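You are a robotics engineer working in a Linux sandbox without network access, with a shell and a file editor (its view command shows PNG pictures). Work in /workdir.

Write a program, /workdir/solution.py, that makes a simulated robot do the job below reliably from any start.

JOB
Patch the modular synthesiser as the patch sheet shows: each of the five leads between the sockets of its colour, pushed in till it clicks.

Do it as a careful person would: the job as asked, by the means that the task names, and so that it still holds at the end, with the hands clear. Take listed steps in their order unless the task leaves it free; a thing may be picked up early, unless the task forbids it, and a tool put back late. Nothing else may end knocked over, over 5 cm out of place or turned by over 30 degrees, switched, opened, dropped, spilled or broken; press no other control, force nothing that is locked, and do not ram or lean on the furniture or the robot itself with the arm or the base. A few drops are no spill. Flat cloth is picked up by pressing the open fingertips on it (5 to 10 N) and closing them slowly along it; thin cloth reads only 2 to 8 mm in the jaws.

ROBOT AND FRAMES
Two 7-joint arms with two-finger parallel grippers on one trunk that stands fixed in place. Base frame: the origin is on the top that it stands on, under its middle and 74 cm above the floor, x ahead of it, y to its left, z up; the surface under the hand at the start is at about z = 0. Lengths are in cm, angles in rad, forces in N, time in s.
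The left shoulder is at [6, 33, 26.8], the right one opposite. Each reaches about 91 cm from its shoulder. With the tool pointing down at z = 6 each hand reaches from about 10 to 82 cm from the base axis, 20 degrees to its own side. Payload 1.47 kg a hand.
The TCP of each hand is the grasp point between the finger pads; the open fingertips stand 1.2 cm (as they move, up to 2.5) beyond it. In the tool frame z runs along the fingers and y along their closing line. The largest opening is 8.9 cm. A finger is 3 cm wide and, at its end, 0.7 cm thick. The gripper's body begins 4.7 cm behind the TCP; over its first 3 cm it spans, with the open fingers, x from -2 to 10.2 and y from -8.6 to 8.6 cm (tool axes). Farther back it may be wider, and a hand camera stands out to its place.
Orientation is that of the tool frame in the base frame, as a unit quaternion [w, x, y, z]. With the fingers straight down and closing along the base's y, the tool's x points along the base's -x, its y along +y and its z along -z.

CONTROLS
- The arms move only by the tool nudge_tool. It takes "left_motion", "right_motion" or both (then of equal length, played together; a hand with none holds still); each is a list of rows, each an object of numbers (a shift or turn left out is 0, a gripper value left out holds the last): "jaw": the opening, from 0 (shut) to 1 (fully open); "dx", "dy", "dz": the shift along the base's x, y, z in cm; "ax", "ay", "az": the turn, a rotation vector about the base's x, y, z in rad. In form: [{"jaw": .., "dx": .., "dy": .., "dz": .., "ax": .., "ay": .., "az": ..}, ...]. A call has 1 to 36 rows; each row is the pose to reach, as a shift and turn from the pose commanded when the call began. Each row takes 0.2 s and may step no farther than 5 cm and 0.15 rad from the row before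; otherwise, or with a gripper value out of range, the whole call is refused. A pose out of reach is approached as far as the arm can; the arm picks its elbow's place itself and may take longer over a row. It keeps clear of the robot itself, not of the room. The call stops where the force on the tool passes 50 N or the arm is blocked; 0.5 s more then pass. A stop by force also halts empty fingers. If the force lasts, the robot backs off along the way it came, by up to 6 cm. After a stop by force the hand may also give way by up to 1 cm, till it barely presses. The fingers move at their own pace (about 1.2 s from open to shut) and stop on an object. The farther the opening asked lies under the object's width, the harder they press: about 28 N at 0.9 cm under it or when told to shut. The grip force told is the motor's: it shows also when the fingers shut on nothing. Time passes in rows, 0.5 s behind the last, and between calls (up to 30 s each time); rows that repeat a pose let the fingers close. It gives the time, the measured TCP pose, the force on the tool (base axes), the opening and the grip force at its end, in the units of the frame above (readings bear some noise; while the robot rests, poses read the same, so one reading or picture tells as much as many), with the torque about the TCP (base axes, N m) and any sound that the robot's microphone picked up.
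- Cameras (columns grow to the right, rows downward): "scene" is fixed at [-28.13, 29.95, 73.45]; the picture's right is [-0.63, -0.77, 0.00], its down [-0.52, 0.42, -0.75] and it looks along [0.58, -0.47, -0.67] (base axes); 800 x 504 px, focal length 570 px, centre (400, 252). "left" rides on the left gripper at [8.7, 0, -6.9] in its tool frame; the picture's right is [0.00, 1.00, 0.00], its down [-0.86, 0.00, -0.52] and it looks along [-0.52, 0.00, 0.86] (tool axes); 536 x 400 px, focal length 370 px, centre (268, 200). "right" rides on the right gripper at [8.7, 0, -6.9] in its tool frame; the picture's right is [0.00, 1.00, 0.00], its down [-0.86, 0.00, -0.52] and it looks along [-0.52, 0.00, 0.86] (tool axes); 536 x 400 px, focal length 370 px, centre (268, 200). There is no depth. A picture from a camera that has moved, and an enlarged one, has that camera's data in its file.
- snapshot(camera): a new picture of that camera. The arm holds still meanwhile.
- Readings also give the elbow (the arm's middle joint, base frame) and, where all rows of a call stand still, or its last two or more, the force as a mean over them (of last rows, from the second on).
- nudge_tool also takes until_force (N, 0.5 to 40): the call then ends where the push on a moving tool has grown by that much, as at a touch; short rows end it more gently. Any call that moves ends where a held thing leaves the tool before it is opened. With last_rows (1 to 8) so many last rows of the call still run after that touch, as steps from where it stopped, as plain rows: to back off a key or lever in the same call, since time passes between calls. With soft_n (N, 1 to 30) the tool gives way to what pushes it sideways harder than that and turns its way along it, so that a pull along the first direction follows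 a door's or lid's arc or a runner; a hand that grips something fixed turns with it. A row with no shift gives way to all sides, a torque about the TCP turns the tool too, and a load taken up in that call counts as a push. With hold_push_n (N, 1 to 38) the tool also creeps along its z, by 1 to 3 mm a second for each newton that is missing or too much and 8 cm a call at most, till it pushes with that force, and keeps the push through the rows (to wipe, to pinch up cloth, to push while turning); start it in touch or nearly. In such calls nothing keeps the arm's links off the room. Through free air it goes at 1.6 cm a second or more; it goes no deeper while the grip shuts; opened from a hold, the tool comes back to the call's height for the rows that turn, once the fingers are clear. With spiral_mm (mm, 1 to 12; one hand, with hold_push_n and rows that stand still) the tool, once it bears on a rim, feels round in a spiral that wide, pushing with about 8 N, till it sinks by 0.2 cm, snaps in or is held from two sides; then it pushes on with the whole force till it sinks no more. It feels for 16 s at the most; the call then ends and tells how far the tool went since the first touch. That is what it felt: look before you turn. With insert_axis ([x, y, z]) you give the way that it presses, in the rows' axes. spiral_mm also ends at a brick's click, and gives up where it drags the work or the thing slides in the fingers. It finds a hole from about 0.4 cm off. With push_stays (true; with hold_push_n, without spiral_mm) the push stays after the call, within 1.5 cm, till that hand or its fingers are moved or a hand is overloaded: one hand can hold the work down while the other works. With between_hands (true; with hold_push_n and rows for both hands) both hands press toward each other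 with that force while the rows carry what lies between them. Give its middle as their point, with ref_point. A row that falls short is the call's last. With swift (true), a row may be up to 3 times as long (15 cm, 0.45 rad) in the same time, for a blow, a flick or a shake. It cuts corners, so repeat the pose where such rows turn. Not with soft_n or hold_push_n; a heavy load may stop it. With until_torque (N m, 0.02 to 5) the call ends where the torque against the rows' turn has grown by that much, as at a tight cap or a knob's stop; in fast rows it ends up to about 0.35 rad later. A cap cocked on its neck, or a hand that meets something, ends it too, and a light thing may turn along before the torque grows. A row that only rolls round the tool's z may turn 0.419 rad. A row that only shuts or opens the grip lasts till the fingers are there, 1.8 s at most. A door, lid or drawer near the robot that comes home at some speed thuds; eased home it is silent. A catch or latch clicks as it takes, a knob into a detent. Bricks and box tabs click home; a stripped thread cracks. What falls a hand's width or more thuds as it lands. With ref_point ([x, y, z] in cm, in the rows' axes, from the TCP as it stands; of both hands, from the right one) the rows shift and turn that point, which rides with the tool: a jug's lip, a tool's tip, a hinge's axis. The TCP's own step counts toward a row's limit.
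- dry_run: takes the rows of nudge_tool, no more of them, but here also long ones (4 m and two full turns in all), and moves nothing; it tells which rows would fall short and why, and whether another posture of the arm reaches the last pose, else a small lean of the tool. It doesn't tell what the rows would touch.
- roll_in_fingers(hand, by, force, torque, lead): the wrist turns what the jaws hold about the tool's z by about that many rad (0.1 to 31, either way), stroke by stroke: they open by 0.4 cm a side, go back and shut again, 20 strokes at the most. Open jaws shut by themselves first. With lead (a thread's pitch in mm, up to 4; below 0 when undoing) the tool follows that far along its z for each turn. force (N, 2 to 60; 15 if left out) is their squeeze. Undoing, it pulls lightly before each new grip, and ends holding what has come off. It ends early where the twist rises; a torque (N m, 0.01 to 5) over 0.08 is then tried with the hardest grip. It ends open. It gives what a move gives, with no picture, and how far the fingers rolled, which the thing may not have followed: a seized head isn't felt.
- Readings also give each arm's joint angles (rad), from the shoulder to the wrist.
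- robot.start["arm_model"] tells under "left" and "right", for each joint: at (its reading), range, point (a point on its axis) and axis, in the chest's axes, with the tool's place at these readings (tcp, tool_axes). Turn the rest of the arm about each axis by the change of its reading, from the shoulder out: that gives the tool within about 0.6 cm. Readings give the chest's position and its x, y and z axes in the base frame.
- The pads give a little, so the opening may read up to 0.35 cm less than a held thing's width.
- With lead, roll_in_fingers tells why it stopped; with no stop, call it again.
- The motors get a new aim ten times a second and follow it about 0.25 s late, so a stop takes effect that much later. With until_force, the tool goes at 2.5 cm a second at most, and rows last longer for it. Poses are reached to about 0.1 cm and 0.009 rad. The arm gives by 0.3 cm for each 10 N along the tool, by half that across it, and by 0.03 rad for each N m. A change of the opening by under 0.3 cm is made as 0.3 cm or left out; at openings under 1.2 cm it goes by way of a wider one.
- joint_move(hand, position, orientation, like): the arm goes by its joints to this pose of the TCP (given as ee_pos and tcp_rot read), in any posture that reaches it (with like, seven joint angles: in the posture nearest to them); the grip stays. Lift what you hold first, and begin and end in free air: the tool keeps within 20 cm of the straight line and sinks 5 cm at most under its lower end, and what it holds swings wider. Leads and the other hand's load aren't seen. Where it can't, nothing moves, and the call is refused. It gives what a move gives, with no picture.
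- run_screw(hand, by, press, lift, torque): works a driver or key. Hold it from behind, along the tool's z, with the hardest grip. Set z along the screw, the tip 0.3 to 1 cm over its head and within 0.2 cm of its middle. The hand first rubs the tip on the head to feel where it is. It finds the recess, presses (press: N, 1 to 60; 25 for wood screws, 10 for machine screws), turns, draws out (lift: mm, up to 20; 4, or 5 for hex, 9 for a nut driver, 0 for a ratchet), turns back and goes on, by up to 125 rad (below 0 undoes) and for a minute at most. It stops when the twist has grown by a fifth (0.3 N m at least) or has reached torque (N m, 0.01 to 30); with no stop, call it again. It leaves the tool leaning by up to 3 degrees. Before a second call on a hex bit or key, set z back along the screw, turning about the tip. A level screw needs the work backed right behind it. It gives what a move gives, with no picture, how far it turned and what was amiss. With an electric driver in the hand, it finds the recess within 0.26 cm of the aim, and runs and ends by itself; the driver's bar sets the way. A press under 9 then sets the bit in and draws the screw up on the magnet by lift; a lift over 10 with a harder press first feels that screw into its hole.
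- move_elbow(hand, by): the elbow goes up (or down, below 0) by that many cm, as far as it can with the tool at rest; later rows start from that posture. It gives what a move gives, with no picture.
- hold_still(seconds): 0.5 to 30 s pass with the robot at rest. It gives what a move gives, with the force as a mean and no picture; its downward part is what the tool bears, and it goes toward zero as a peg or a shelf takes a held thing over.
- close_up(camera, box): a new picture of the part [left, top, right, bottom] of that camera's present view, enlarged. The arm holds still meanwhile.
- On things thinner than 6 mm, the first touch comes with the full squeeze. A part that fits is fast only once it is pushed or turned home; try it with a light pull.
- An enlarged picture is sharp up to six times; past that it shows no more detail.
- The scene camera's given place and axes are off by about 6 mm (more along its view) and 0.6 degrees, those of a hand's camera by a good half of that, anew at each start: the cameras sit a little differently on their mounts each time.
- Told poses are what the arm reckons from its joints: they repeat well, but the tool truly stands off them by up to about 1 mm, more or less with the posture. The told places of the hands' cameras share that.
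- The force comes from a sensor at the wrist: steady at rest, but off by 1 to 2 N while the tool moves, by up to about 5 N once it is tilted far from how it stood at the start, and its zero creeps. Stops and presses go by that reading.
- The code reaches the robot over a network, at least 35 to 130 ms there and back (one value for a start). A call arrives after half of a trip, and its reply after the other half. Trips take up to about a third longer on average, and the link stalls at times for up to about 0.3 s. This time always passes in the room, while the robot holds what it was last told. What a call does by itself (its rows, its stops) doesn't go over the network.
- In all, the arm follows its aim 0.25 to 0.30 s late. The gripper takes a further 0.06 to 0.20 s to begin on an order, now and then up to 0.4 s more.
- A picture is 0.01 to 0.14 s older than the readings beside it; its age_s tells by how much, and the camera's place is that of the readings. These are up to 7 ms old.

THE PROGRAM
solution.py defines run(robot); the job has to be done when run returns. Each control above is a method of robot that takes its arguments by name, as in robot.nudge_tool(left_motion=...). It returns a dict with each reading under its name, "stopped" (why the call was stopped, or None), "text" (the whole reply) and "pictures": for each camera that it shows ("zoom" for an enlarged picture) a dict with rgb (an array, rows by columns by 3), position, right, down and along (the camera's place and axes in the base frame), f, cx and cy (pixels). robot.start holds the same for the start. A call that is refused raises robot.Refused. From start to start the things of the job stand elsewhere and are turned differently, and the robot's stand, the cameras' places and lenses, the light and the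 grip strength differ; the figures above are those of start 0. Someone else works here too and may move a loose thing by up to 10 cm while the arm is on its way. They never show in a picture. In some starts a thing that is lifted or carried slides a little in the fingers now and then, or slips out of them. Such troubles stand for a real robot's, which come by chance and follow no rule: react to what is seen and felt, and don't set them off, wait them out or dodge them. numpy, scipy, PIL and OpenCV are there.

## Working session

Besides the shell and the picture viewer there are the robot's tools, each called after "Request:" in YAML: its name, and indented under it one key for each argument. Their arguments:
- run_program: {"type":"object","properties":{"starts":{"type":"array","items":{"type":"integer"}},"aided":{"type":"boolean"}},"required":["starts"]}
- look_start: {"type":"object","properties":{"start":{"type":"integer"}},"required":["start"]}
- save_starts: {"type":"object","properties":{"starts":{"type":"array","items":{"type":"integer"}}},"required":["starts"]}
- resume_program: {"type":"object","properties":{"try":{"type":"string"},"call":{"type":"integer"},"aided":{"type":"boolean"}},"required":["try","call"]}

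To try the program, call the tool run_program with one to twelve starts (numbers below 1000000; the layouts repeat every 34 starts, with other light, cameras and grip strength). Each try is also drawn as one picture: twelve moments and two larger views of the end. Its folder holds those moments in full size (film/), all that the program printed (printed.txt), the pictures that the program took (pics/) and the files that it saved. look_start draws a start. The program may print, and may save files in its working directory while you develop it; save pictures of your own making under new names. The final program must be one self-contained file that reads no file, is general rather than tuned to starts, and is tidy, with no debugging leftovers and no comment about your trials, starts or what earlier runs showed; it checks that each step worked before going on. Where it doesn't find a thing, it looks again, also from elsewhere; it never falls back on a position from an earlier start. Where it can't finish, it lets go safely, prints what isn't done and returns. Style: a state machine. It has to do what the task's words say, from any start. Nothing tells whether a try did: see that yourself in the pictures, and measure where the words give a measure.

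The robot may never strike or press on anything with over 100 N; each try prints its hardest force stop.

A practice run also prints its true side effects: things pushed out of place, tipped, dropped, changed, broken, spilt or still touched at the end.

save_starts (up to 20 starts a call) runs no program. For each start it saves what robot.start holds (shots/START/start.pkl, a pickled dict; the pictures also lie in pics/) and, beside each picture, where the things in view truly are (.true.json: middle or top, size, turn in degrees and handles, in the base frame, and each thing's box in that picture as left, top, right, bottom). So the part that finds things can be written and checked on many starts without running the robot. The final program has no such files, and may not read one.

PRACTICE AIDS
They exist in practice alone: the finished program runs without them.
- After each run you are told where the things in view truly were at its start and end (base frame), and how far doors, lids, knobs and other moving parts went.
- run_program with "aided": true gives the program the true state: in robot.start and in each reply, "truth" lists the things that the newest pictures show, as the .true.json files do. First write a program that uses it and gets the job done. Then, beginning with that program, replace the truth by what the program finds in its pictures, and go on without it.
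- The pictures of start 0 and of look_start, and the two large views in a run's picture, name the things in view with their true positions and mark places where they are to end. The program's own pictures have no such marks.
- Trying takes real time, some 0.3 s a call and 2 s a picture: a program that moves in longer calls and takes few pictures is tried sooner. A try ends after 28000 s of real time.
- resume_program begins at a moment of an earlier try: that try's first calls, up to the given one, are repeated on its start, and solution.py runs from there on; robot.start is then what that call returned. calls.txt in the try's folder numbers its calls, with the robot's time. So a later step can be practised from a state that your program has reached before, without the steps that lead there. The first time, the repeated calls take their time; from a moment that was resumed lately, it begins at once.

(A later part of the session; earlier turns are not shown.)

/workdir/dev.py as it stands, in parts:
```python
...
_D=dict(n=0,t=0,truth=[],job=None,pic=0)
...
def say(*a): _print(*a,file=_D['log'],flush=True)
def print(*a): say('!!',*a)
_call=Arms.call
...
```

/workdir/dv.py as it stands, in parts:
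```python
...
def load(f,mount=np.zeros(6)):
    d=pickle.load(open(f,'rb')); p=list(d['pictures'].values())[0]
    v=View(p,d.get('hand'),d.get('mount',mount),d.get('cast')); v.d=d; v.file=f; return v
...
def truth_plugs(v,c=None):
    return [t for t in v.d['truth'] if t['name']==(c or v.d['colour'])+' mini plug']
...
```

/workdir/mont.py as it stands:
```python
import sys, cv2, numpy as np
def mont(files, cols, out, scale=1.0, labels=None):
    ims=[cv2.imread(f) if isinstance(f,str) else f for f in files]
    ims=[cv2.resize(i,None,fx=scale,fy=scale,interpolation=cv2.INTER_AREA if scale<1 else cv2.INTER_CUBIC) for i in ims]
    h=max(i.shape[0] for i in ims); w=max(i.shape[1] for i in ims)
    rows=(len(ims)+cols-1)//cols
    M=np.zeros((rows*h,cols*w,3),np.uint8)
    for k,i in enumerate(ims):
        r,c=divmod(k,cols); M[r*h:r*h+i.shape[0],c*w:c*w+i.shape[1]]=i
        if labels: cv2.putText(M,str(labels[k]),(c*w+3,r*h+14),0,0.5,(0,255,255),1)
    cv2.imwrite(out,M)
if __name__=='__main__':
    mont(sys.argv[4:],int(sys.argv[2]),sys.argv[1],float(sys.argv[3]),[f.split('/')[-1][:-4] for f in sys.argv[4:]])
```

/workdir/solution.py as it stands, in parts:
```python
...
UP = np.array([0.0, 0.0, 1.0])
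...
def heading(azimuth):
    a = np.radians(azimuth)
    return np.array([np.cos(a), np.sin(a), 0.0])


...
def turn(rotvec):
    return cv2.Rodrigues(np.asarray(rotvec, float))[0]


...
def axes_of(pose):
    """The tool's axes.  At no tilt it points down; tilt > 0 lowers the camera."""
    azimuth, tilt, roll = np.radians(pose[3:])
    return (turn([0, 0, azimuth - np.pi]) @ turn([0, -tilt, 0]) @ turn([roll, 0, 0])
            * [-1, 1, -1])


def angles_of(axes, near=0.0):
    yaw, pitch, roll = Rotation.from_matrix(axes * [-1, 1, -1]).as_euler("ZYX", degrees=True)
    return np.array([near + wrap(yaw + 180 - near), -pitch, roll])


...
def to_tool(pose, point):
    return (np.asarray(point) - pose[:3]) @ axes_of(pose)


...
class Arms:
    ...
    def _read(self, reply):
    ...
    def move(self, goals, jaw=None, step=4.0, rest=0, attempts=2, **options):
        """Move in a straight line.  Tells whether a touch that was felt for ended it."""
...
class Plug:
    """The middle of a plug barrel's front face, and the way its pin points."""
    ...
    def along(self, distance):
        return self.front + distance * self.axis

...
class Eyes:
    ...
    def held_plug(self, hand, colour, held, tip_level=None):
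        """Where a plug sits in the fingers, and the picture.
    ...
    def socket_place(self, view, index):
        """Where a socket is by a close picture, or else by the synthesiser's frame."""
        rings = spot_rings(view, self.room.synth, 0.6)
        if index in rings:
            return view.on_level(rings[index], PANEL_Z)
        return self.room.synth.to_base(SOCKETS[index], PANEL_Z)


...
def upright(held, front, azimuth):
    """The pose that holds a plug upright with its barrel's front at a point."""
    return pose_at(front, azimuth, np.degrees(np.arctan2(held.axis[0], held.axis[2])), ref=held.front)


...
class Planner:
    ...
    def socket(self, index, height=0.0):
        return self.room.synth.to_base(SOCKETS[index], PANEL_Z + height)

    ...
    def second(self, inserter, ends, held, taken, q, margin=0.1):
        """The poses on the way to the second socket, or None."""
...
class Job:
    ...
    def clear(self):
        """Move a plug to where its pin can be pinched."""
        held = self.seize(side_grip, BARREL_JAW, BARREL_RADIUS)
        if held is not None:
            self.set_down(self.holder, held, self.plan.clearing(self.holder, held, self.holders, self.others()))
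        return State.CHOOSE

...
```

```bash
cd /workdir && for s in 1 19 10 0; do echo == $s; grep -v refine_lying runs/019_start$s/log.txt | cut -c1-170 | head -70; done
```

```text
== 1
SURVEY #0 t=0 real=0 None left 
   [26.11 -8.53  0.  ] -0.020996699971198726 set() {'red': [([19.0, -34.0],), ([18.0, -30.0],)], 'yellow': [([23.0, 15.0],), ([23.0, 11.0],)], 'green': [([33.0, -45.0],),
CHOOSE #47 t=84 real=124 None left 
CLEAR #47 t=84 real=125 red right (0, -25)
CHOOSE #62 t=116 real=173 red right 
PICK #62 t=116 real=173 red right (0, 0)
CATCH #74 t=147 real=225 red right 
   #83 plug_in_air 0.94 [ 21.28 -13.88  21.71] [-0.04 -0.05 -1.  ] err [ 0.02 -0.13  0.01] tilt 4/3
   #85 plug_in_air 0.93 [ 21.27 -13.89  21.71] [-0.05 -0.05 -1.  ] err [ 0.01 -0.14  0.  ] tilt 4/3
INSERT_FIRST #89 t=168 real=267 red right 
   #93 held_plug 0.83 [-0.17 -0.01  3.42] [ 0.36 -0.    0.93] err [ 0.03  0.01 -0.11] tilt 3/1
   #95 stopped in row 11 (left hand): the force on the tool changed by as much as  [] [('left', [25.28, 5.29, 9.45], [-0.9, -0.4, 0.3], 1.23)]
   #96  [] [('left', [25.29, 5.29, 9.44], [-1.8, 0.3, 2.7], 1.23)]
   #98 held_plug 0.85 [-0.57 -0.03  3.97] [ 0.45 -0.    0.89] err [-0.5   0.    0.42] tilt 5/3
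   #100 stopped in row 5 (left hand): the force on the tool passed its limit at 52  ['heard: snap'] [('left', [26.61, 5.86, 7.78], [-1.4, -0.7, 1.7], 1.16)]
TAKE #104 t=198 real=352 red right 
   #111 plug_in_air 0.98 [26.59 -6.26 23.81] [-0.   -0.87 -0.49] err [-0.01 -0.17 -0.05] tilt 61/60
INSERT_SECOND #120 t=221 real=408 red right 
   #124 held_plug 0.78 [0.1  0.01 3.02] [ 0.29 -0.    0.96] err [ 0.03  0.01 -0.01] tilt 2/0
   #126 stopped in row 14 (left hand): the force on the tool changed by as much as  [] [('left', [25.08, -1.7, 9.09], [0.1, -0.5, 0.8], 1.16)]
   #127  [] [('left', [25.08, -1.71, 9.08], [-0.3, 0.3, 2.8], 1.16)]
   #129 held_plug 0.76 [-0.15  0.    3.31] [0.3  0.01 0.95] err [-0.25 -0.04  0.33] tilt 1/2
   #131 stopped in row 5 (left hand): it sank and bears again, or is held from two  [] [('left', [26.55, -1.88, 8.22], [0.5, -0.5, 1.0], 1.16)]
   #132  [] [('left', [26.56, -1.92, 8.2], [-3.0, 5.6, 19.4], 1.16)]
   #134 stopped in row 1 (left hand): the force on the tool changed by as much as w [] [('left', [26.56, -1.63, 7.67], [0.9, -0.1, 0.4], 1.84)]
   #136  [] [('left', [26.56, -1.66, 7.66], [-4.0, 8.3, 21.4], 1.16)]
   #137  [] [('left', [26.56, -1.66, 7.66], [-4.5, 9.4, 24.2], 1.16)]
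   #139 stopped in row 2 (left hand): the force on the tool changed by as much as w [] [('left', [26.58, -1.67, 7.68], [-0.1, -0.1, 0.6], 1.88)]
   #141  [] [('left', [26.59, -1.69, 7.66], [-5.1, 10.8, 27.2], 1.16)]
   #142  [] [('left', [26.59, -1.69, 7.66], [-5.6, 11.8, 29.7], 1.16)]
!! INSERT_SECOND: the red plug does not click in
RECOVER #143 t=262 real=536 red right 
INSERT_SECOND #146 t=264 real=548 red right 
   #150 held_plug 0.80 [-0.09  0.    2.51] [0.3  0.01 0.95] err [-0.03  0.04  0.05] tilt 1/1
   #152 stopped in row 12 (left hand): the force on the tool changed by as much as  [] [('left', [25.16, -1.84, 8.5], [0.4, -0.4, 0.4], 1.16)]
   #153  [] [('left', [25.16, -1.84, 8.49], [0.0, 0.4, 2.6], 1.16)]
   #155 held_plug 0.77 [-0.24  0.03  2.74] [0.31 0.01 0.95] err [-0.19  0.04  0.28] tilt 1/1
   #157 stopped in row 5 (left hand): it sank and bears again, or is held from two  [] [('left', [26.59, -1.88, 7.75], [0.6, -0.3, 1.1], 1.16)]
   #158  [] [('left', [26.59, -1.91, 7.73], [-2.9, 5.5, 18.4], 1.16)]
   #160 stopped in row 2 (left hand): the force on the tool changed by as much as w [] [('left', [26.61, -1.88, 7.71], [0.1, -0.1, 1.1], 1.84)]
   #162  [] [('left', [26.61, -1.88, 7.67], [-4.3, 8.0, 21.7], 1.16)]
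   #163  [] [('left', [26.61, -1.88, 7.67], [-4.3, 8.2, 21.8], 1.16)]
   #165 stopped in row 2 (left hand): the force on the tool changed by as much as w [] [('left', [26.64, -1.83, 7.69], [0.3, 0.3, 0.9], 1.84)]
   #167  [] [('left', [26.62, -1.85, 7.67], [-6.2, 10.5, 26.9], 1.16)]
   #168  [] [('left', [26.62, -1.85, 7.67], [-6.1, 10.5, 27.1], 1.16)]
!! INSERT_SECOND: the red plug does not click in
RECOVER #169 t=306 real=673 red right 
INSERT_SECOND #172 t=309 real=683 red right 
   #176 held_plug 0.78 [-0.2   0.03  2.49] [0.3  0.01 0.95] err [-0.03 -0.02  0.12] tilt 1/2
   #178 stopped in row 14 (left hand): the force on the tool changed by as much as  [] [('left', [25.19, -1.9, 8.4], [0.3, -0.3, 0.9], 1.16)]
   #179  [] [('left', [25.19, -1.9, 8.39], [-0.2, 0.4, 2.7], 1.16)]
   #181 held_plug 0.78 [-0.31  0.02  2.65] [0.32 0.01 0.95] err [-0.19 -0.04  0.27] tilt 1/1
   #183 stopped in row 5 (left hand): it sank and bears again, or is held from two  [] [('left', [26.58, -1.85, 7.69], [0.7, -1.1, 1.3], 1.16)]
   #184  [] [('left', [26.59, -1.86, 7.68], [-3.0, 6.7, 19.5], 1.16)]
   #186 stopped in row 2 (left hand): the force on the tool changed by as much as w [] [('left', [26.57, -1.83, 7.7], [0.2, -0.2, 0.6], 1.88)]
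   #188  [] [('left', [26.59, -1.86, 7.67], [-3.6, 7.9, 21.6], 1.16)]
   #189  [] [('left', [26.59, -1.86, 7.67], [-4.1, 9.0, 24.3], 1.16)]
   #191 stopped in row 2 (left hand): the force on the tool changed by as much as w [] [('left', [26.58, -1.85, 7.7], [0.3, -0.1, 0.6], 1.88)]
   #193  [] [('left', [26.59, -1.87, 7.68], [-4.8, 10.4, 27.1], 1.16)]
   #194  [] [('left', [26.6, -1.87, 7.67], [-5.4, 11.5, 29.8], 1.16)]
!! INSERT_SECOND: the red plug does not click in
RECOVER #195 t=350 real=808 red right 
INSERT_SECOND #198 t=353 real=817 red right 
   #202 held_plug 0.76 [-0.21  0.    2.47] [0.29 0.01 0.96] err [-0.07 -0.02  0.16] tilt 1/3
   #204 stopped in row 13 (left hand): the force on the tool changed by as much as  [] [('left', [25.19, -1.87, 8.41], [0.8, -0.2, 0.4], 1.16)]
   #205  [] [('left', [25.19, -1.88, 8.41], [0.4, 0.3, 2.5], 1.16)]
   #207 held_plug 0.78 [-0.36  0.    2.68] [0.3  0.01 0.95] err [-0.21 -0.01  0.35] tilt 1/2
   #209 stopped in row 5 (left hand): it sank and bears again, or is held from two  [] [('left', [26.59, -1.81, 7.67], [0.7, -0.6, 1.0], 1.16)]
   #210  [] [('left', [26.6, -1.83, 7.67], [-3.3, 7.1, 19.3], 1.16)]
   #212 stopped in row 2 (left hand): the force on the tool changed by as much as w [] [('left', [26.6, -1.82, 7.69], [0.2, 0.0, 0.2], 1.84)]
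== 19
SURVEY #0 t=0 real=0 None left 
   [23.    9.77  0.  ] -6.880374174883031 set() {'red': [([29.0, -19.0],), ([31.0, -15.0],)], 'yellow': [([19.0, 35.0],), ([18.0, 31.0],)], 'green': [([9.0, -22.0], 'whit
CHOOSE #46 t=84 real=119 None left 
PICK #46 t=84 real=119 red right (0, 0)
CATCH #59 t=118 real=167 red right 
   #68 plug_in_air 0.85 [20.72 -2.46 21.7 ] [-0.08 -0.06 -1.  ] err [-0.01 -0.   -0.01] tilt 6/5
   #70 plug_in_air 0.91 [20.75 -2.45 21.72] [-0.07 -0.07 -1.  ] err [0.01 0.01 0.01] tilt 5/5
INSERT_FIRST #74 t=143 real=214 red right 
   #78 held_plug 0.72 [-0.1  -0.01  3.6 ] [ 0.3  -0.    0.95] err [ 0.42  0.01 -0.5 ] tilt 7/2
   #80 stopped in row 9 (left hand): the force on the tool changed by as much as w [] [('left', [23.96, 23.3, 9.89], [-0.2, 0.0, 1.2], 1.22)]
   #81  [] [('left', [23.97, 23.3, 9.89], [0.0, 0.0, 1.1], 1.22)]
   #83 held_plug 0.77 [-0.65 -0.02  4.34] [0.4  0.01 0.92] err [-0.22  0.03  0.32] tilt 6/8
   #85  [] [('left', [26.07, 23.98, 9.32], [0.9, 1.3, 6.6], 1.15)]
   #86  [] [('left', [26.1, 23.88, 9.24], [-3.3, -0.5, 20.6], 1.15)]
   #91  [] [('left', [25.3, 22.7, 8.6], [-8.0, 2.6, 21.1], 1.28)]
   #92  [] [('left', [25.3, 22.69, 8.6], [-8.9, 3.1, 24.0], 1.28)]
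   #97  [] [('left', [25.33, 22.72, 8.54], [-12.4, 1.1, 27.9], 1.28)]
   #98  [] [('left', [25.33, 22.72, 8.54], [-12.5, 1.0, 27.8], 1.28)]
!! INSERT_FIRST: the red plug does not click in
RECOVER #99 t=199 real=380 red right 
INSERT_FIRST #102 t=202 real=390 red right 
   #106 held_plug 0.88 [-0.13 -0.04  2.81] [ 0.35 -0.    0.94] err [-0.35 -0.01  0.46] tilt 5/3
   #108 stopped in row 15 (left hand): the force on the tool changed by as much as  [] [('left', [23.98, 23.25, 8.48], [-0.2, -0.1, 1.0], 1.25)]
   #109  [] [('left', [24.0, 23.26, 8.49], [0.1, 0.0, 0.9], 1.25)]
   #111 held_plug 0.89 [-0.09 -0.05  2.75] [ 0.35 -0.    0.94] err [-0.39 -0.01  0.45] tilt 0/3
   #113 stopped in row 5 (left hand): it sank and bears again, or is held from two  [] [('left', [25.22, 22.69, 7.75], [0.6, 0.0, 1.9], 1.25)]
   #114  [] [('left', [25.24, 22.69, 7.74], [-8.6, -0.8, 21.2], 1.25)]
   #119  ['heard: snap'] [('left', [25.21, 22.69, 7.66], [-7.1, -1.2, 21.1], 1.25)]
TAKE #123 t=244 real=526 red right 
   #130 plug_in_air 0.90 [24.99 12.13 23.75] [-0.   -0.88 -0.47] err [-0.01 -0.08 -0.12] tilt 62/60
INSERT_SECOND #139 t=269 real=589 red right 
   #143 held_plug 0.79 [ 0.1  -0.06  3.11] [0.26 0.   0.97] err [-0.15 -0.04  0.13] tilt 0/1
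   #145 stopped in row 13 (left hand): the force on the tool changed by as much as  [] [('left', [22.88, 16.63, 9.19], [-0.5, 0.3, 0.9], 1.15)]
   #146  [] [('left', [22.89, 16.62, 9.18], [-0.5, 0.4, 3.1], 1.15)]
   #148 held_plug 0.71 [-0.25  0.    3.4 ] [0.1  0.   0.99] err [-0.26 -0.06  0.29] tilt 9/1
   #150 stopped in row 5 (left hand): it sank and bears again, or is held from two  [] [('left', [24.41, 17.13, 8.66], [0.0, -1.4, 0.9], 1.15)]
   #151  [] [('left', [24.43, 17.1, 8.64], [-5.7, 4.0, 19.2], 1.15)]
   #156  ['heard: snap'] [('left', [24.31, 16.46, 7.63], [-9.9, 5.6, 23.7], 1.22)]
CHOOSE #160 t=310 real=708 red right 
PICK #160 t=310 real=709 white left (0, 0)
CATCH #172 t=346 real=775 white left 
   #182 plug_in_air 0.64 [23.24 21.7  21.68] [ 0.07  0.04 -1.  ] err [-0.02 -0.03 -0.02] tilt 4/4
   #184 plug_in_air 0.67 [23.24 21.7  21.68] [ 0.07  0.04 -1.  ] err [-0.02 -0.03 -0.02] tilt 4/4
INSERT_FIRST #188 t=370 real=824 white left 
   #192 held_plug 0.87 [-0.11  0.    3.44] [0.38 0.   0.92] err [ 0.2   0.02 -0.22] tilt 1/0
   #194 stopped in row 12 (right hand): the force on the tool changed by as much as [] [('right', [16.29, 1.5, 9.42], [1.3, 0.3, 1.5], 1.25)]
   #195  [] [('right', [16.29, 1.49, 9.42], [1.4, 0.9, 1.5], 1.25)]
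   #197 held_plug 0.86 [-0.69 -0.03  4.04] [0.23 0.01 0.97] err [-0.24 -0.03  0.34] tilt 9/1
   #199  [] [('right', [17.4, 0.98, 8.62], [0.3, 1.0, 9.1], 1.15)]
   #200  [] [('right', [17.39, 1.33, 8.05], [-1.0, 4.0, 15.4], 1.15)]
   #202 stopped in row 2 (right hand): the force on the tool passed its limit at 50 [] [('right', [17.45, 1.19, 7.61], [0.6, -0.2, 2.3], 1.89)]
   #204  [] [('right', [17.47, 1.22, 7.59], [-4.0, -7.4, 21.0], 1.25)]
   #205  [] [('right', [17.48, 1.24, 7.59], [-4.9, -8.1, 23.8], 1.25)]
   #207 stopped in row 2 (right hand): the force on the tool changed by as much as  [] [('right', [17.53, 1.27, 7.59], [1.2, 0.4, 1.1], 1.89)]
   #209  [] [('right', [17.55, 1.32, 7.56], [-5.4, -9.4, 26.4], 1.25)]
   #210  [] [('right', [17.53, 1.3, 7.58], [-6.3, -10.4, 28.9], 1.25)]
!! INSERT_FIRST: the white plug does not click in
RECOVER #211 t=425 real=995 white left 
INSERT_FIRST #214 t=428 real=1005 white left 
   #218 held_plug 0.83 [-0.73 -0.01  2.6 ] [ 0.42 -0.    0.91] err [-1.13 -0.07  1.25] tilt 12/5
   #220 stopped in row 17 (right hand): the force on the tool changed by as much as [] [('right', [16.22, 1.19, 7.7], [1.1, 0.1, 2.5], 1.25)]
   #221  [] [('right', [16.22, 1.18, 7.7], [0.9, -0.6, 3.8], 1.25)]
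   #223 held_plug 0.98 [-0.32 -0.03  2.08] [0.4  0.   0.92] err [-0.62 -0.03  0.73] tilt 2/6
   #225 stopped in row 5 (right hand): the force on the tool passed its limit at 50 [] [('right', [17.59, 1.71, 7.68], [0.8, -0.8, 3.8], 1.25)]
!! INSERT_FIRST: the white plug does not click in
RECOVER #226 t=446 real=1062 white left 
INSERT_FIRST #229 t=449 real=1072 white left 
!! INSERT_FIRST: there is no way to the socket
RECOVER #230 t=449 real=1074 white left 
   #235  ['heard: thud'] []
== 10
SURVEY #0 t=0 real=0 None left 
   [ 25.26 -10.92   0.  ] -2.882515944443314 set() {'red': [([17.0, -35.0],), ([18.0, -30.0],)], 'yellow': [([36.0, 14.0],), ([34.0, 11.0],)], 'green': [([12.0, -46.0],),
CHOOSE #48 t=84 real=127 None left 
CLEAR #48 t=84 real=128 red right (0, -38)
   #61 stopped in row 10 (right hand): the force on the tool changed by as much as [] [('right', [28.75, -35.87, 3.86], [0.8, -1.1, -0.7], 1.15)]
CHOOSE #64 t=115 real=172 red right 
PICK #64 t=115 real=172 red right (0, 0)
   #72 stopped in row 3 (right hand): the force on the tool changed by as much as  [] [('right', [27.48, -33.51, 3.69], [0.1, -0.2, 0.6], 1.96)]
!! PICK: the right hand does not hold the red plug
RECOVER #75 t=128 real=193 red right 
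SEARCH #82 t=139 real=208 red right 
   [ 25.32 -10.8    0.  ] -2.769379813139009 set() {'red': [([26.0, -35.0],), ([28.0, -34.0],)], 'yellow': [([36.0, 14.0],), ([34.0, 11.0],)], 'green': [([13.0, -42.0],),
CHOOSE #93 t=155 real=230 red right 
PICK #93 t=155 real=231 red right (0, 0)
CATCH #106 t=187 real=302 red right 
   #115 plug_in_air 0.87 [ 20.75 -13.76  22.24] [-0.07 -0.05 -1.  ] err [-0.09 -0.11  0.14] tilt 5/4
   #117 plug_in_air 0.82 [ 20.78 -13.73  22.18] [-0.05 -0.06 -1.  ] err [-0.07 -0.08  0.08] tilt 5/4
INSERT_FIRST #121 t=211 real=350 red right 
   #125 held_plug 0.83 [-0.2  -0.05  3.44] [ 0.28 -0.    0.96] err [ 0.07 -0.02 -0.16] tilt 8/1
   #127 stopped in row 11 (left hand): the force on the tool changed by as much as  [] [('left', [24.99, 2.76, 9.53], [-0.1, 0.2, 0.8], 1.24)]
   #128  [] [('left', [25.0, 2.75, 9.53], [-0.6, 0.4, 2.8], 1.24)]
   #130 held_plug 0.84 [-0.51 -0.06  3.85] [ 0.45 -0.    0.9 ] err [-0.32 -0.06  0.27] tilt 10/9
   #132 stopped in row 5 (left hand): it sank and bears again, or is held from two  [] [('left', [26.08, 2.64, 7.84], [-0.3, 1.1, 3.3], 1.15)]
   #133  [] [('left', [26.1, 2.54, 7.71], [-4.4, 6.4, 23.3], 1.15)]
   #135 stopped in row 2 (left hand): the force on the tool changed by as much as w [] [('left', [26.08, 2.49, 7.72], [-0.1, -0.1, 0.8], 1.87)]
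   #137  [] [('left', [26.08, 2.48, 7.69], [-4.7, 8.5, 21.8], 1.12)]
   #138  [] [('left', [26.09, 2.47, 7.69], [-5.6, 10.0, 25.6], 1.12)]
   #140 stopped in row 2 (left hand): the force on the tool changed by as much as w [] [('left', [26.12, 2.43, 7.72], [-0.4, -0.3, 0.8], 1.87)]
   #142  [] [('left', [26.12, 2.41, 7.69], [-6.4, 11.0, 27.3], 1.12)]
   #143  [] [('left', [26.13, 2.4, 7.69], [-6.3, 10.9, 27.3], 1.12)]
!! INSERT_FIRST: the red plug does not click in
RECOVER #144 t=257 real=483 red right 
INSERT_FIRST #147 t=260 real=494 red right 
   #151 held_plug 0.78 [ 0.17 -0.    2.32] [0.6  0.01 0.8 ] err [-1.13 -0.05  1.22] tilt 3/5
   #153 stopped in row 16 (left hand): the force on the tool changed by as much as  [] [('left', [25.04, 2.74, 7.83], [0.3, 0.0, 1.7], 1.12)]
   #154  [] [('left', [25.03, 2.74, 7.83], [0.4, -0.2, 1.8], 1.12)]
   #156 held_plug 0.66 [ 0.45 -0.04  2.01] [0.64 0.   0.77] err [-0.89 -0.12  0.96] tilt 3/9
   #158  [] [('left', [26.4, 1.63, 7.67], [1.3, -1.6, 4.4], 1.12)]
!! INSERT_FIRST: the red plug does not click in
RECOVER #159 t=293 real=599 red right 
INSERT_FIRST #162 t=296 real=610 red right 
!! INSERT_FIRST: there is no way to the socket
RECOVER #163 t=296 real=611 red right 
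CATCH #170 t=307 real=639 red right 
   #179 plug_in_air 0.51 [ 21.57 -10.74  22.11] [-0.    0.16 -0.99] err [-1.52 -0.49 -0.4 ] tilt 9/7
   #181 plug_in_air 0.42 [ 21.61 -10.68  22.19] [-0.01  0.15 -0.99] err [0.81 4.29 0.28] tilt 9/5
!! CATCH: the left hand does not hold the red plug
END 0 {} 326.4 688.9929740428925
== 0
SURVEY #0 t=0 real=0 None left 
   #38 joint_move was refused: it found no way there; nothing moved
!! SURVEY: joint_move was refused: it found no way there; nothing moved
   [ 23.76 -20.35   0.  ] 9.213128147800424 set() {'red': [([30.0, -48.0], 'green'), ([30.0, -44.0], 'green')], 'yellow': [], 'green': [([12.0, -45.0],), ([13.0, -41.0],)
RECOVER #38 t=69 real=103 None left 
SURVEY #46 t=82 real=118 None left 
   #57 joint_move was refused: it found no way there; nothing moved
!! SURVEY: joint_move was refused: it found no way there; nothing moved
   [ 23.77 -20.34   0.  ] 9.216447113607938 set() {'red': [([30.0, -48.0], 'green'), ([30.0, -44.0], 'green')], 'yellow': [], 'green': [([12.0, -45.0],), ([13.0, -41.0],)
RECOVER #57 t=97 real=140 None left 
SURVEY #65 t=109 real=156 None left 
   #79 joint_move was refused: it found no way there; nothing moved
!! SURVEY: joint_move was refused: it found no way there; nothing moved
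   [ 23.79 -20.36   0.  ] 9.222283112073423 set() {'red': [([30.0, -48.0], 'green'), ([30.0, -44.0], 'green')], 'yellow': [], 'green': [([12.0, -45.0],), ([13.0, -41.0],)
RECOVER #79 t=130 real=180 None left 
SURVEY #87 t=143 real=197 None left 
   #98 joint_move was refused: it found no way there; nothing moved
!! SURVEY: joint_move was refused: it found no way there; nothing moved
   [ 23.78 -20.35   0.  ] 9.221388412649972 set() {'red': [([30.0, -48.0], 'green'), ([30.0, -44.0], 'green')], 'yellow': [], 'green': [([12.0, -45.0],), ([13.0, -41.0],)
RECOVER #98 t=158 real=217 None left 
SURVEY #106 t=171 real=233 None left 
   #120 joint_move was refused: it found no way there; nothing moved
!! SURVEY: joint_move was refused: it found no way there; nothing moved
   [ 23.78 -20.37   0.  ] 9.205350129706245 set() {'red': [([30.0, -48.0], 'green'), ([30.0, -44.0], 'green')], 'yellow': [], 'green': [([12.0, -45.0],), ([13.0, -41.0],)
END 0 {} 191.5 265.2580363750458
```

```bash
cd /workdir && ls runs/019_start1 | head -80 | tr '\n' ' '; echo; sed -n 128,138p runs/019_start1/calls.txt | cut -c1-400; head -3 runs/019_start1/calls.txt | cut -c1-300; cat dv.py; grep -n "spiral\|hold_push" e*.py x*.py base.py | cut -c1-220 | head -20
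```

```text
calls.txt film film.png job000.pk job047.pk job062.pk job074.pk job089.pk job104.pk job120.pk job143.pk job146.pk job169.pk job172.pk job195.pk job198.pk job221.pk job224.pk log.txt pics printed.txt solution.py v010_survey_None.pkl v012_survey_None.pkl v014_survey_None.pkl v016_survey_None.pkl v018_survey_None.pkl v020_survey_None.pkl v022_survey_None.pkl v024_survey_None.pkl v027_survey_None.pkl v033_survey_None.pkl v035_survey_None.pkl v037_survey_None.pkl v039_survey_None.pkl v041_survey_None.pkl v043_survey_None.pkl v045_survey_None.pkl v050_clear_red.pkl v052_clear_red.pkl v065_pick_red.pkl v067_pick_red.pkl v081_catch_red.pkl v083_catch_red.pkl v085_catch_red.pkl v092_insert_first_red.pkl v093_insert_first_red.pkl v098_insert_first_red.pkl v109_take_red.pkl v111_take_red.pkl v123_insert_second_red.pkl v124_insert_second_red.pkl v129_insert_second_red.pkl v149_insert_second_red.pkl v150_insert_second_red.pkl v155_insert_second_red.pkl v175_insert_second_red.pkl v176_insert_second_red.pkl v181_insert_second_red.pkl v201_insert_second_red.pkl v202_insert_second_red.pkl v207_insert_second_red.pkl v227_insert_second_red.pkl v228_insert_second_red.pkl v233_insert_second_red.pkl 
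128 234.7 s nudge_tool
129 234.8 s close_up
130 236.2 s nudge_tool
131 241.6 s nudge_tool
132 243.6 s nudge_tool
133 245.5 s nudge_tool
134 246.6 s nudge_tool
135 248.2 s nudge_tool
136 250.3 s nudge_tool
137 252.3 s nudge_tool
138 254.8 s nudge_tool
1 1.4 s nudge_tool
2 2.8 s joint_move
3 5.0 s joint_move
import pickle,sys,time,glob,os,json
for _f in sorted(glob.glob('/workdir/src/[a-z]_*.py')): exec(compile(open(_f).read(),_f,'exec'))
from mont import mont
np.set_printoptions(precision=2,suppress=True,linewidth=170)
def load(f,mount=np.zeros(6)):
    d=pickle.load(open(f,'rb')); p=list(d['pictures'].values())[0]
    v=View(p,d.get('hand'),d.get('mount',mount),d.get('cast')); v.d=d; v.file=f; return v
def bgr(v): return np.clip(v.rgb if hasattr(v,'rgb') else v,0,255).astype(np.uint8)[...,::-1].copy()
def pt(p,k=1): return tuple(int(round(x*k)) for x in p)
def draw(im,v,p,c=(255,0,255),k=1):
    px,_=outline_pixels(v,p.front[None],p.axis[None])
    for q in px[0]: cv2.circle(im,pt(q+.5-.5/k,k),1 if k>1 else 0,c,-1)
    return im
def crop(v,p,size=3.2,out=200,extra=()):
    c=v.project(p.along(-.9)); r=size*v.scale(p.front); k=out/(2*r)
    M=np.array([[k,0,out/2-k*c[0]],[0,k,out/2-k*c[1]]]); im=cv2.warpAffine(bgr(v),M,(out,out),flags=cv2.INTER_CUBIC)
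    for pl,col in ((p,(255,0,255)),)+tuple((e,(255,255,0)) for e in extra):
        px,_=outline_pixels(v,pl.front[None],pl.axis[None])
        for q in px[0]: cv2.circle(im,pt(M@np.r_[q,1]),1,col,-1)
    return im
def truth_plugs(v,c=None):
    return [t for t in v.d['truth'] if t['name']==(c or v.d['colour'])+' mini plug']
def logline(D,n,what):
    import re
    for l in open(D+'/log.txt'):
        m=re.match(r'\s+#(\d+) %s (\S+) \[(.*?)\] \[(.*?)\]'%what,l)
        if m and int(m.group(1))==n: return Plug([float(x) for x in m.group(3).split()],[float(x) for x in m.group(4).split()],float(m.group(2)))
e4.py:17:    r=b.call('nudge_tool',right_motion=[{}]*5,hold_push_n=20,spiral_mm=5,insert_axis=[0,0,-1]); extra(r)
e5.py:23:        r=nudge(b,[{}]*5,hold_push_n=20,spiral_mm=5,insert_axis=[0,0,-1]); show(b); b.cmd['right']=b.pose('right')
e9.py:27:        r=b.call('nudge_tool',left_motion=rows,right_motion=rows,hold_push_n=15,between_hands=True,ref_point=list(map(float,mid))); rep(r,'left'); rep(r,'right',name); return r
```

```bash
cd /workdir && python - <<'E'
from dv import *
for n in ('124','129','150'):
    v=load(glob.glob('runs/019_start1/v%s*'%n)[0])
    print(truth_plugs(v)); print(v.d['pose']['left'])
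print([t for t in v.d['truth'] if 'mini' not in t['name']][:2])
E
cat e5.py | head -40; grep -i "spiral\|sank" -r runs/00[4-8]*/printed.txt | cut -c1-420 | head -8
```

```text
[{'name': 'red mini plug', 'centre': [26.5, 4.2, 5.7], 'size': [1.3, 1.3, 4.6], 'yaw': -157.0, 'tilt': 1, 'foot_top_z': [3.4, 8.0]}, {'name': 'red mini plug', 'centre': [26.6, -1.0, 12.8], 'size': [1.3, 1.3, 4.6], 'yaw': 21.0, 'tilt': 0, 'foot_top_z': [10.5, 15.1]}]
[ 26.6   -1.74  14.85 269.81  14.95   0.19]
[{'name': 'red mini plug', 'centre': [26.5, 4.1, 5.7], 'size': [1.3, 1.3, 4.6], 'yaw': -157.0, 'tilt': 1, 'foot_top_z': [3.4, 8.0]}, {'name': 'red mini plug', 'centre': [26.5, -1.0, 8.2], 'size': [1.3, 1.3, 4.6], 'yaw': 21.0, 'tilt': 2, 'foot_top_z': [5.9, 10.5]}]
[ 26.53  -1.77  10.18 269.5   16.58   0.07]
[{'name': 'red mini plug', 'centre': [26.5, 4.1, 5.7], 'size': [1.3, 1.3, 4.6], 'yaw': -156.0, 'tilt': 0, 'foot_top_z': [3.4, 8.1]}, {'name': 'red mini plug', 'centre': [26.6, -0.9, 12.8], 'size': [1.3, 1.3, 4.6], 'yaw': 21.0, 'tilt': 1, 'foot_top_z': [10.5, 15.1]}]
[ 26.56  -1.67  14.24 269.98  16.58   0.17]
[{'name': 'sequencer knob', 'centre': [30.5, -0.9, 5.5], 'handles': [[30.5, -0.9, 5.7]], 'moves': 'turns', 'axis': [0.0, 0.0, -1.0], 'pivot': [30.5, -0.9, 4.8], 'now': 190.0, 'shut_open': [0.0, 300.0]}, {'name': 'oscillator knob', 'centre': [30.6, -5.9, 5.5], 'handles': [[30.6, -5.9, 5.7]], 'moves': 'turns', 'axis': [0.0, 0.0, -1.0], 'pivot': [30.6, -5.9, 4.8], 'now': 150.0, 'shut_open': [0.0, 300.0]}]
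def plugs(r,c): return [t for t in r.get('truth',[]) if t['name']==c+' mini plug']
def show(b,c='yellow'):
    r=b.call('snapshot',camera='right'); p,R=b.pose('right')
    for t in plugs(r,c):
        if np.linalg.norm(t['centre']-p)<5: print('    plug',t['centre'],t['yaw'],t['tilt'],'in hand',R.T@(t['centre']-p))
def extra(r): print([l[:70] for l in r['text'].split('\n') if not l.startswith(('left_','right_','chest','time')) and 'allow a turn' not in l], r['right_ee_pos'], r['right_wrist_force'], r['time'])
def nudge(b,rows,**k):
    r=b.call('nudge_tool',right_motion=rows,**k); extra(r); return r
def run(robot):
    b=B(robot); t=time.time()
    p0,R0=b.pose('right')
    for i in range(7): nudge(b,[dict(dz=.12)])
    nudge(b,[dict(dz=.5),dict(dz=1.),dict(dz=1.2)]); show(b)
    for i in range(6): nudge(b,[dict(dz=-.25)])
    for i in range(9): nudge(b,[dict(dz=-.12)])
    show(b)
    b.cmd['right']=b.pose('right')
    tipw=np.array([24.6,-.3,3.4]); tip=R0.T@(tipw-p0)
    for ax,deg in ((1,7),(1,-7),(0,6),(1,-12)):
        b.move('right',p0+[0,0,2.2],R0,step=.5)
        R=rv(R0[:,1]*np.radians(deg) if ax else np.cross(R0[:,1],[0,0,1])*np.radians(deg))@R0
        b.move('right',tipw+[0,0,1.8]-R@tip,R); print('test',ax,deg); show(b)
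        r=nudge(b,[{}]*5,hold_push_n=20,spiral_mm=5,insert_axis=[0,0,-1]); show(b); b.cmd['right']=b.pose('right')
        b.move('right',p0,R0); show(b)
    print(time.time()-t)
runs/007_start5/printed.txt:['the right tool went since the first touch: [-0.19, -0.14, -1.21]', 'heard: snap', 'stopped in row 5 (right hand): it sank and bears again, or is held from two sides; the commanded pose is now the measured one'] [23.97, -0.87, 7.76] [0.5, -0.2, 0.8] [0.02, 0.01, 0.01]
runs/008_start5/printed.txt:['the right tool went since the first touch: [-0.06, -0.28, -0.42]', 'stopped in row 5 (right hand): it sank and bears again, or is held fro'] [24.35, -0.83, 8.5] [0.1, -0.4, 0.8] 83.3
runs/008_start5/printed.txt:['the right tool went since the first touch: [-0.1, 0.14, -0.38]', 'stopped in row 5 (right hand): it sank and bears again, or is held fro'] [23.49, -1.0, 8.23] [0.6, -0.2, 1.0] 98.7
runs/008_start5/printed.txt:['the right tool went since the first touch: [-0.37, 0.08, -0.55]', 'stopped in row 5 (right hand): it sank and bears again, or is held fro'] [23.92, -1.09, 8.05] [0.5, 0.0, 1.5] 116.7
```

```bash
cd /workdir && cat > x3.py <<'E'

def run(robot):
    _D['log']=open('log.txt','w'); t0=_D['t0']=time.time()
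    j,_D['n']=pickle.load(open('/workdir/runs/019_start1/job120.pk','rb')); j.arms.robot=robot; j.arms._read(robot.start); _D['job']=j
    A=j.arms; h=j.inserter; sock=j.ends[1]
    def raw(tag,rows,**k):
        r=_call(A,'nudge_tool',**{h+'_motion':rows},**k)
        say('  ',tag,[l[:110] for l in r['text'].split('\n') if not l.startswith(('left_','right_','chest','time')) and 'allow a turn' not in l],A.pose[h].round(2),A.force[h],r[h+'_moment'],'t%.1f'%r['time'])
    def show(tag=''):
        r=_call(A,'snapshot',camera=h); p=A.pose[h]
        for t in r['truth']:
            if t['name']=='red mini plug' and np.linalg.norm(t['centre']-p[:3])<4.4: say('     plug',t['centre'],t['tilt'],'in hand',to_tool(p,t['centre']),'F',r[h+'_wrist_force'],r[h+'_ee_pos'])
    try:
        poses=j.plan.second(h,j.ends,j.held,j.seated,A.q)
        for p in poses[:2]: A.move({h:p},step=2)
        az=A.pose[h][3]
        A.move({h:upright(j.held,j.plan.socket(sock,2.6),az)},rest=1)
        j.held,view=j.eyes.held_plug(h,'red',j.held); mouth=j.eyes.socket_place(view,sock); say('mouth',mouth); show()
        j.held=Plug(j.held.front,(np.sin(np.radians(15)),0,np.cos(np.radians(15))))
        def soft(n=2,F=30): raw('soft',[dict(dz=-.15*i) for i in range(1,11)],soft_n=n,until_force=F)
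        def spiral(F,mm=4): raw('spiral%d'%F,[{}]*5,hold_push_n=F,spiral_mm=mm,insert_axis=[0,0,-1])
        def plain(F=30): raw('plain',[dict(dz=-.1*i) for i in range(1,15)],until_force=F)
        def hold(F=25): raw('hold',[{}]*7,hold_push_n=F,insert_axis=[0,0,-1])
        def relax(): raw('relax',[{}]*5,soft_n=1,hold_push_n=5)
        for off,lean,steps in TRIALS:
            say('TRIAL',off,lean,steps)
            ax=turn(np.radians(lean[0])*heading(az-90)+np.radians(lean[1])*heading(az))@axes_of(upright(j.held,mouth,az))
            tip=mouth+off[0]*heading(az)+off[1]*heading(az-90)+.25*UP
            pose=np.r_[tip-ax@j.held.along(1.4),angles_of(ax,az)]
            A.move({h:pose},step=.5,rest=1); A.sounds.clear()
            for s in steps:
                eval(s); show()
                if 'snap' in A.sounds: break
            raw('up',[dict(dz=.5*i) for i in range(1,8)]); show()
        say('real',time.time()-t0)
    except Exception: say(traceback.format_exc()[-900:])
TRIALS=[((.35,0),(0,0),['spiral(20)','soft()','plain()']),
 ((.35,0),(0,0),['spiral(30)','plain()']),
 ((-.3,0),(0,0),['spiral(10)','hold()','soft()']),
 ((0,0),(0,0),['soft()','plain()']),
 ((0.15,0),(0,0),['soft()','plain()']),
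 ((0.2,0.1),(6,0),['spiral(10)','soft()','soft()']),
 ((0.2,0.1),(-7,0),['spiral(10)','relax()','soft()','soft()']),
]
E
cat src/[a-z]_*.py dev.py x3.py > solution.py
```

```text
(no output)
```

Request:
resume_program:
  try: "019_start1"
  call: 120
  aided: true

```text
start 1: the program ran to its end; ended at 227 s after 5 calls; force stops 1, the hardest at 52 N; side effects: mini red b is still touched; mini red lead is still touched; picture: runs/020_start1/film.png
truly, at the start (base frame, cm): red mini lead middle [28.4, -29.1, 0.3]; red mini plug middle [18.9, -29.3, 0.6], turned -76.0 degrees; red mini plug middle [19.9, -33.4, 0.6], turned -76.0 degrees; yellow mini lead middle [32.8, 12.3, 0.3]; green mini lead middle [43.0, -49.0, 0.3]; green mini plug middle [34.2, -45.4, 0.6], turned -99.0 degrees; green mini plug middle [33.6, -49.6, 0.6], turned -99.0 degrees; blue mini lead middle [21.9, 21.8, 0.3]; white mini lead middle [40.7, 30.4, 0.3]; white mini plug middle [33.6, 36.6, 0.6], turned -119.0 degrees; white mini plug middle [31.6, 33.0, 0.6], turned -119.0 degrees; patch sheet middle [43.8, -13.7, 14.7], turned -89.0 degrees; filter knob middle [30.6, -15.9, 5.5], turned to 220.0 degrees (shut 0.0, open 300.0); noise knob middle [30.6, -20.9, 5.5], turned to 0.0 degrees (shut 0.0, open 300.0); envelope knob middle [30.6, -10.9, 5.5], turned to 70.0 degrees (shut 0.0, open 300.0); oscillator knob middle [30.6, -5.9, 5.5], turned to 150.0 degrees (shut 0.0, open 300.0)
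truly, at the end (base frame, cm): red mini lead middle [27.4, 3.1, 15.9]; red mini plug middle [26.5, 4.2, 5.7], turned -157.0 degrees; red mini plug middle [26.6, -1.0, 8.4], turned 21.0 degrees; yellow mini lead middle [32.8, 12.3, 0.3]; green mini lead middle [43.0, -49.0, 0.3]; green mini plug middle [34.2, -45.4, 0.6], turned -99.0 degrees; green mini plug middle [33.6, -49.6, 0.6], turned -99.0 degrees; blue mini lead middle [21.9, 21.8, 0.3]; blue mini plug middle [12.5, 21.0, 0.6], turned -72.0 degrees; blue mini plug middle [13.8, 17.0, 0.6], turned -72.0 degrees; white mini lead middle [40.7, 30.4, 0.3]; white mini plug middle [31.6, 33.0, 0.6], turned -119.0 degrees; sequencer knob middle [30.5, -0.9, 5.5], turned to 190.0 degrees (shut 0.0, open 300.0); oscillator knob middle [30.6, -5.9, 5.5], turned to 150.0 degrees (shut 0.0, open 300.0); clock knob middle [30.5, 4.1, 5.5], turned to 110.0 degrees (shut 0.0, open 300.0); modular synthesiser middle [26.2, -8.4, 2.6], turned -90.0 degrees
truly, parts that move: filter knob turns from 0 (shut) to 300 (open) degrees: 220 at the start, 220 to 220 on the way, 220 at the end; noise knob turns from 0 (shut) to 300 (open) degrees: 0 at the start, 0 to 0 on the way, 0 at the end; envelope knob turns from 0 (shut) to 300 (open) degrees: 70 at the start, 70 to 70 on the way, 70 at the end; oscillator knob turns from 0 (shut) to 300 (open) degrees: 150 at the start, 150 to 150 on the way, 150 at the end; clock knob turns from 0 (shut) to 300 (open) degrees: 110 at the start, 110 to 110 on the way, 110 at the end; sequencer knob turns from 0 (shut) to 300 (open) degrees: 190 at the start, 190 to 190 on the way, 190 at the end
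```

```bash
cd /workdir; cut -c1-220 runs/020_start1/log.txt | tail -20
```

```text
   #124 held_plug 0.80 [ 0.08 -0.    3.04] [ 0.25 -0.    0.97] err [ 0.   -0.01  0.03] tilt 1/0
mouth [26.55 -0.94  4.8 ]
Traceback (most recent call last):
  File "solution.py", line 2014, in run
    j.held,view=j.eyes.held_plug(h,'red',j.held); mouth=j.eyes.socket_place(view,sock); say('mouth',mouth); show()
                                                                                                            ~~~~^^
  File "solution.py", line 2008, in show
    if t['name']=='red mini plug' and np.linalg.norm(t['centre']-p[:3])<4.4: say('     plug',t['centre'],t['tilt'],'in hand',to_tool(p,t['centre']),'F',r[h+'_wrist_force'],r[h+'_ee_pos'])
                                                                                                                                                        ~^^^^^^^^^^^^^^^^^^
KeyError: 'left_wrist_force'
```

```bash
cd /workdir && sed -i "s/,'F',r\[h+'_wrist_force'\],r\[h+'_ee_pos'\])/)/" x3.py && cat src/[a-z]_*.py dev.py x3.py > solution.py
```

```text
(no output)
```

Request:
resume_program:
  try: "019_start1"
  call: 120
  aided: true

```text
start 1: the program ran to its end; ended at 332 s after 56 calls; force stops 1, the hardest at 52 N; side effects: mini red b is still touched; mini red lead is still touched; picture: runs/021_start1/film.png
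truly, at the start (base frame, cm): red mini lead middle [28.4, -29.1, 0.3]; red mini plug middle [18.9, -29.3, 0.6], turned -76.0 degrees; red mini plug middle [19.9, -33.4, 0.6], turned -76.0 degrees; yellow mini lead middle [32.8, 12.3, 0.3]; green mini lead middle [43.0, -49.0, 0.3]; green mini plug middle [34.2, -45.4, 0.6], turned -99.0 degrees; green mini plug middle [33.6, -49.6, 0.6], turned -99.0 degrees; blue mini lead middle [21.9, 21.8, 0.3]; white mini lead middle [40.7, 30.4, 0.3]; white mini plug middle [33.6, 36.6, 0.6], turned -119.0 degrees; white mini plug middle [31.6, 33.0, 0.6], turned -119.0 degrees; patch sheet middle [43.8, -13.7, 14.7], turned -89.0 degrees; filter knob middle [30.6, -15.9, 5.5], turned to 220.0 degrees (shut 0.0, open 300.0); noise knob middle [30.6, -20.9, 5.5], turned to 0.0 degrees (shut 0.0, open 300.0); envelope knob middle [30.6, -10.9, 5.5], turned to 70.0 degrees (shut 0.0, open 300.0); oscillator knob middle [30.6, -5.9, 5.5], turned to 150.0 degrees (shut 0.0, open 300.0)
truly, at the end (base frame, cm): red mini lead middle [28.2, 1.9, 16.3]; red mini plug middle [26.5, 4.1, 5.7], turned -156.0 degrees; red mini plug middle [26.7, -1.9, 10.3], turned 18.0 degrees; yellow mini lead middle [32.8, 12.3, 0.3]; green mini lead middle [43.0, -49.0, 0.3]; green mini plug middle [34.2, -45.4, 0.6], turned -99.0 degrees; green mini plug middle [33.6, -49.6, 0.6], turned -99.0 degrees; blue mini lead middle [21.9, 21.8, 0.3]; blue mini plug middle [12.5, 21.0, 0.6], turned -72.0 degrees; blue mini plug middle [13.8, 17.0, 0.6], turned -72.0 degrees; white mini lead middle [40.7, 30.4, 0.3]; white mini plug middle [31.6, 33.0, 0.6], turned -119.0 degrees; sequencer knob middle [30.5, -0.9, 5.5], turned to 190.0 degrees (shut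 0.0, open 300.0); oscillator knob middle [30.6, -5.9, 5.5], turned to 150.0 degrees (shut 0.0, open 300.0); clock knob middle [30.5, 4.1, 5.5], turned to 110.0 degrees (shut 0.0, open 300.0); modular synthesiser middle [26.2, -8.4, 2.6], turned -90.0 degrees
truly, parts that move: filter knob turns from 0 (shut) to 300 (open) degrees: 220 at the start, 220 to 220 on the way, 220 at the end; noise knob turns from 0 (shut) to 300 (open) degrees: 0 at the start, 0 to 0 on the way, 0 at the end; envelope knob turns from 0 (shut) to 300 (open) degrees: 70 at the start, 70 to 70 on the way, 70 at the end; oscillator knob turns from 0 (shut) to 300 (open) degrees: 150 at the start, 150 to 150 on the way, 150 at the end; sequencer knob turns from 0 (shut) to 300 (open) degrees: 190 at the start, 190 to 190 on the way, 190 at the end; clock knob turns from 0 (shut) to 300 (open) degrees: 110 at the start, 110 to 110 on the way, 110 at the end
```

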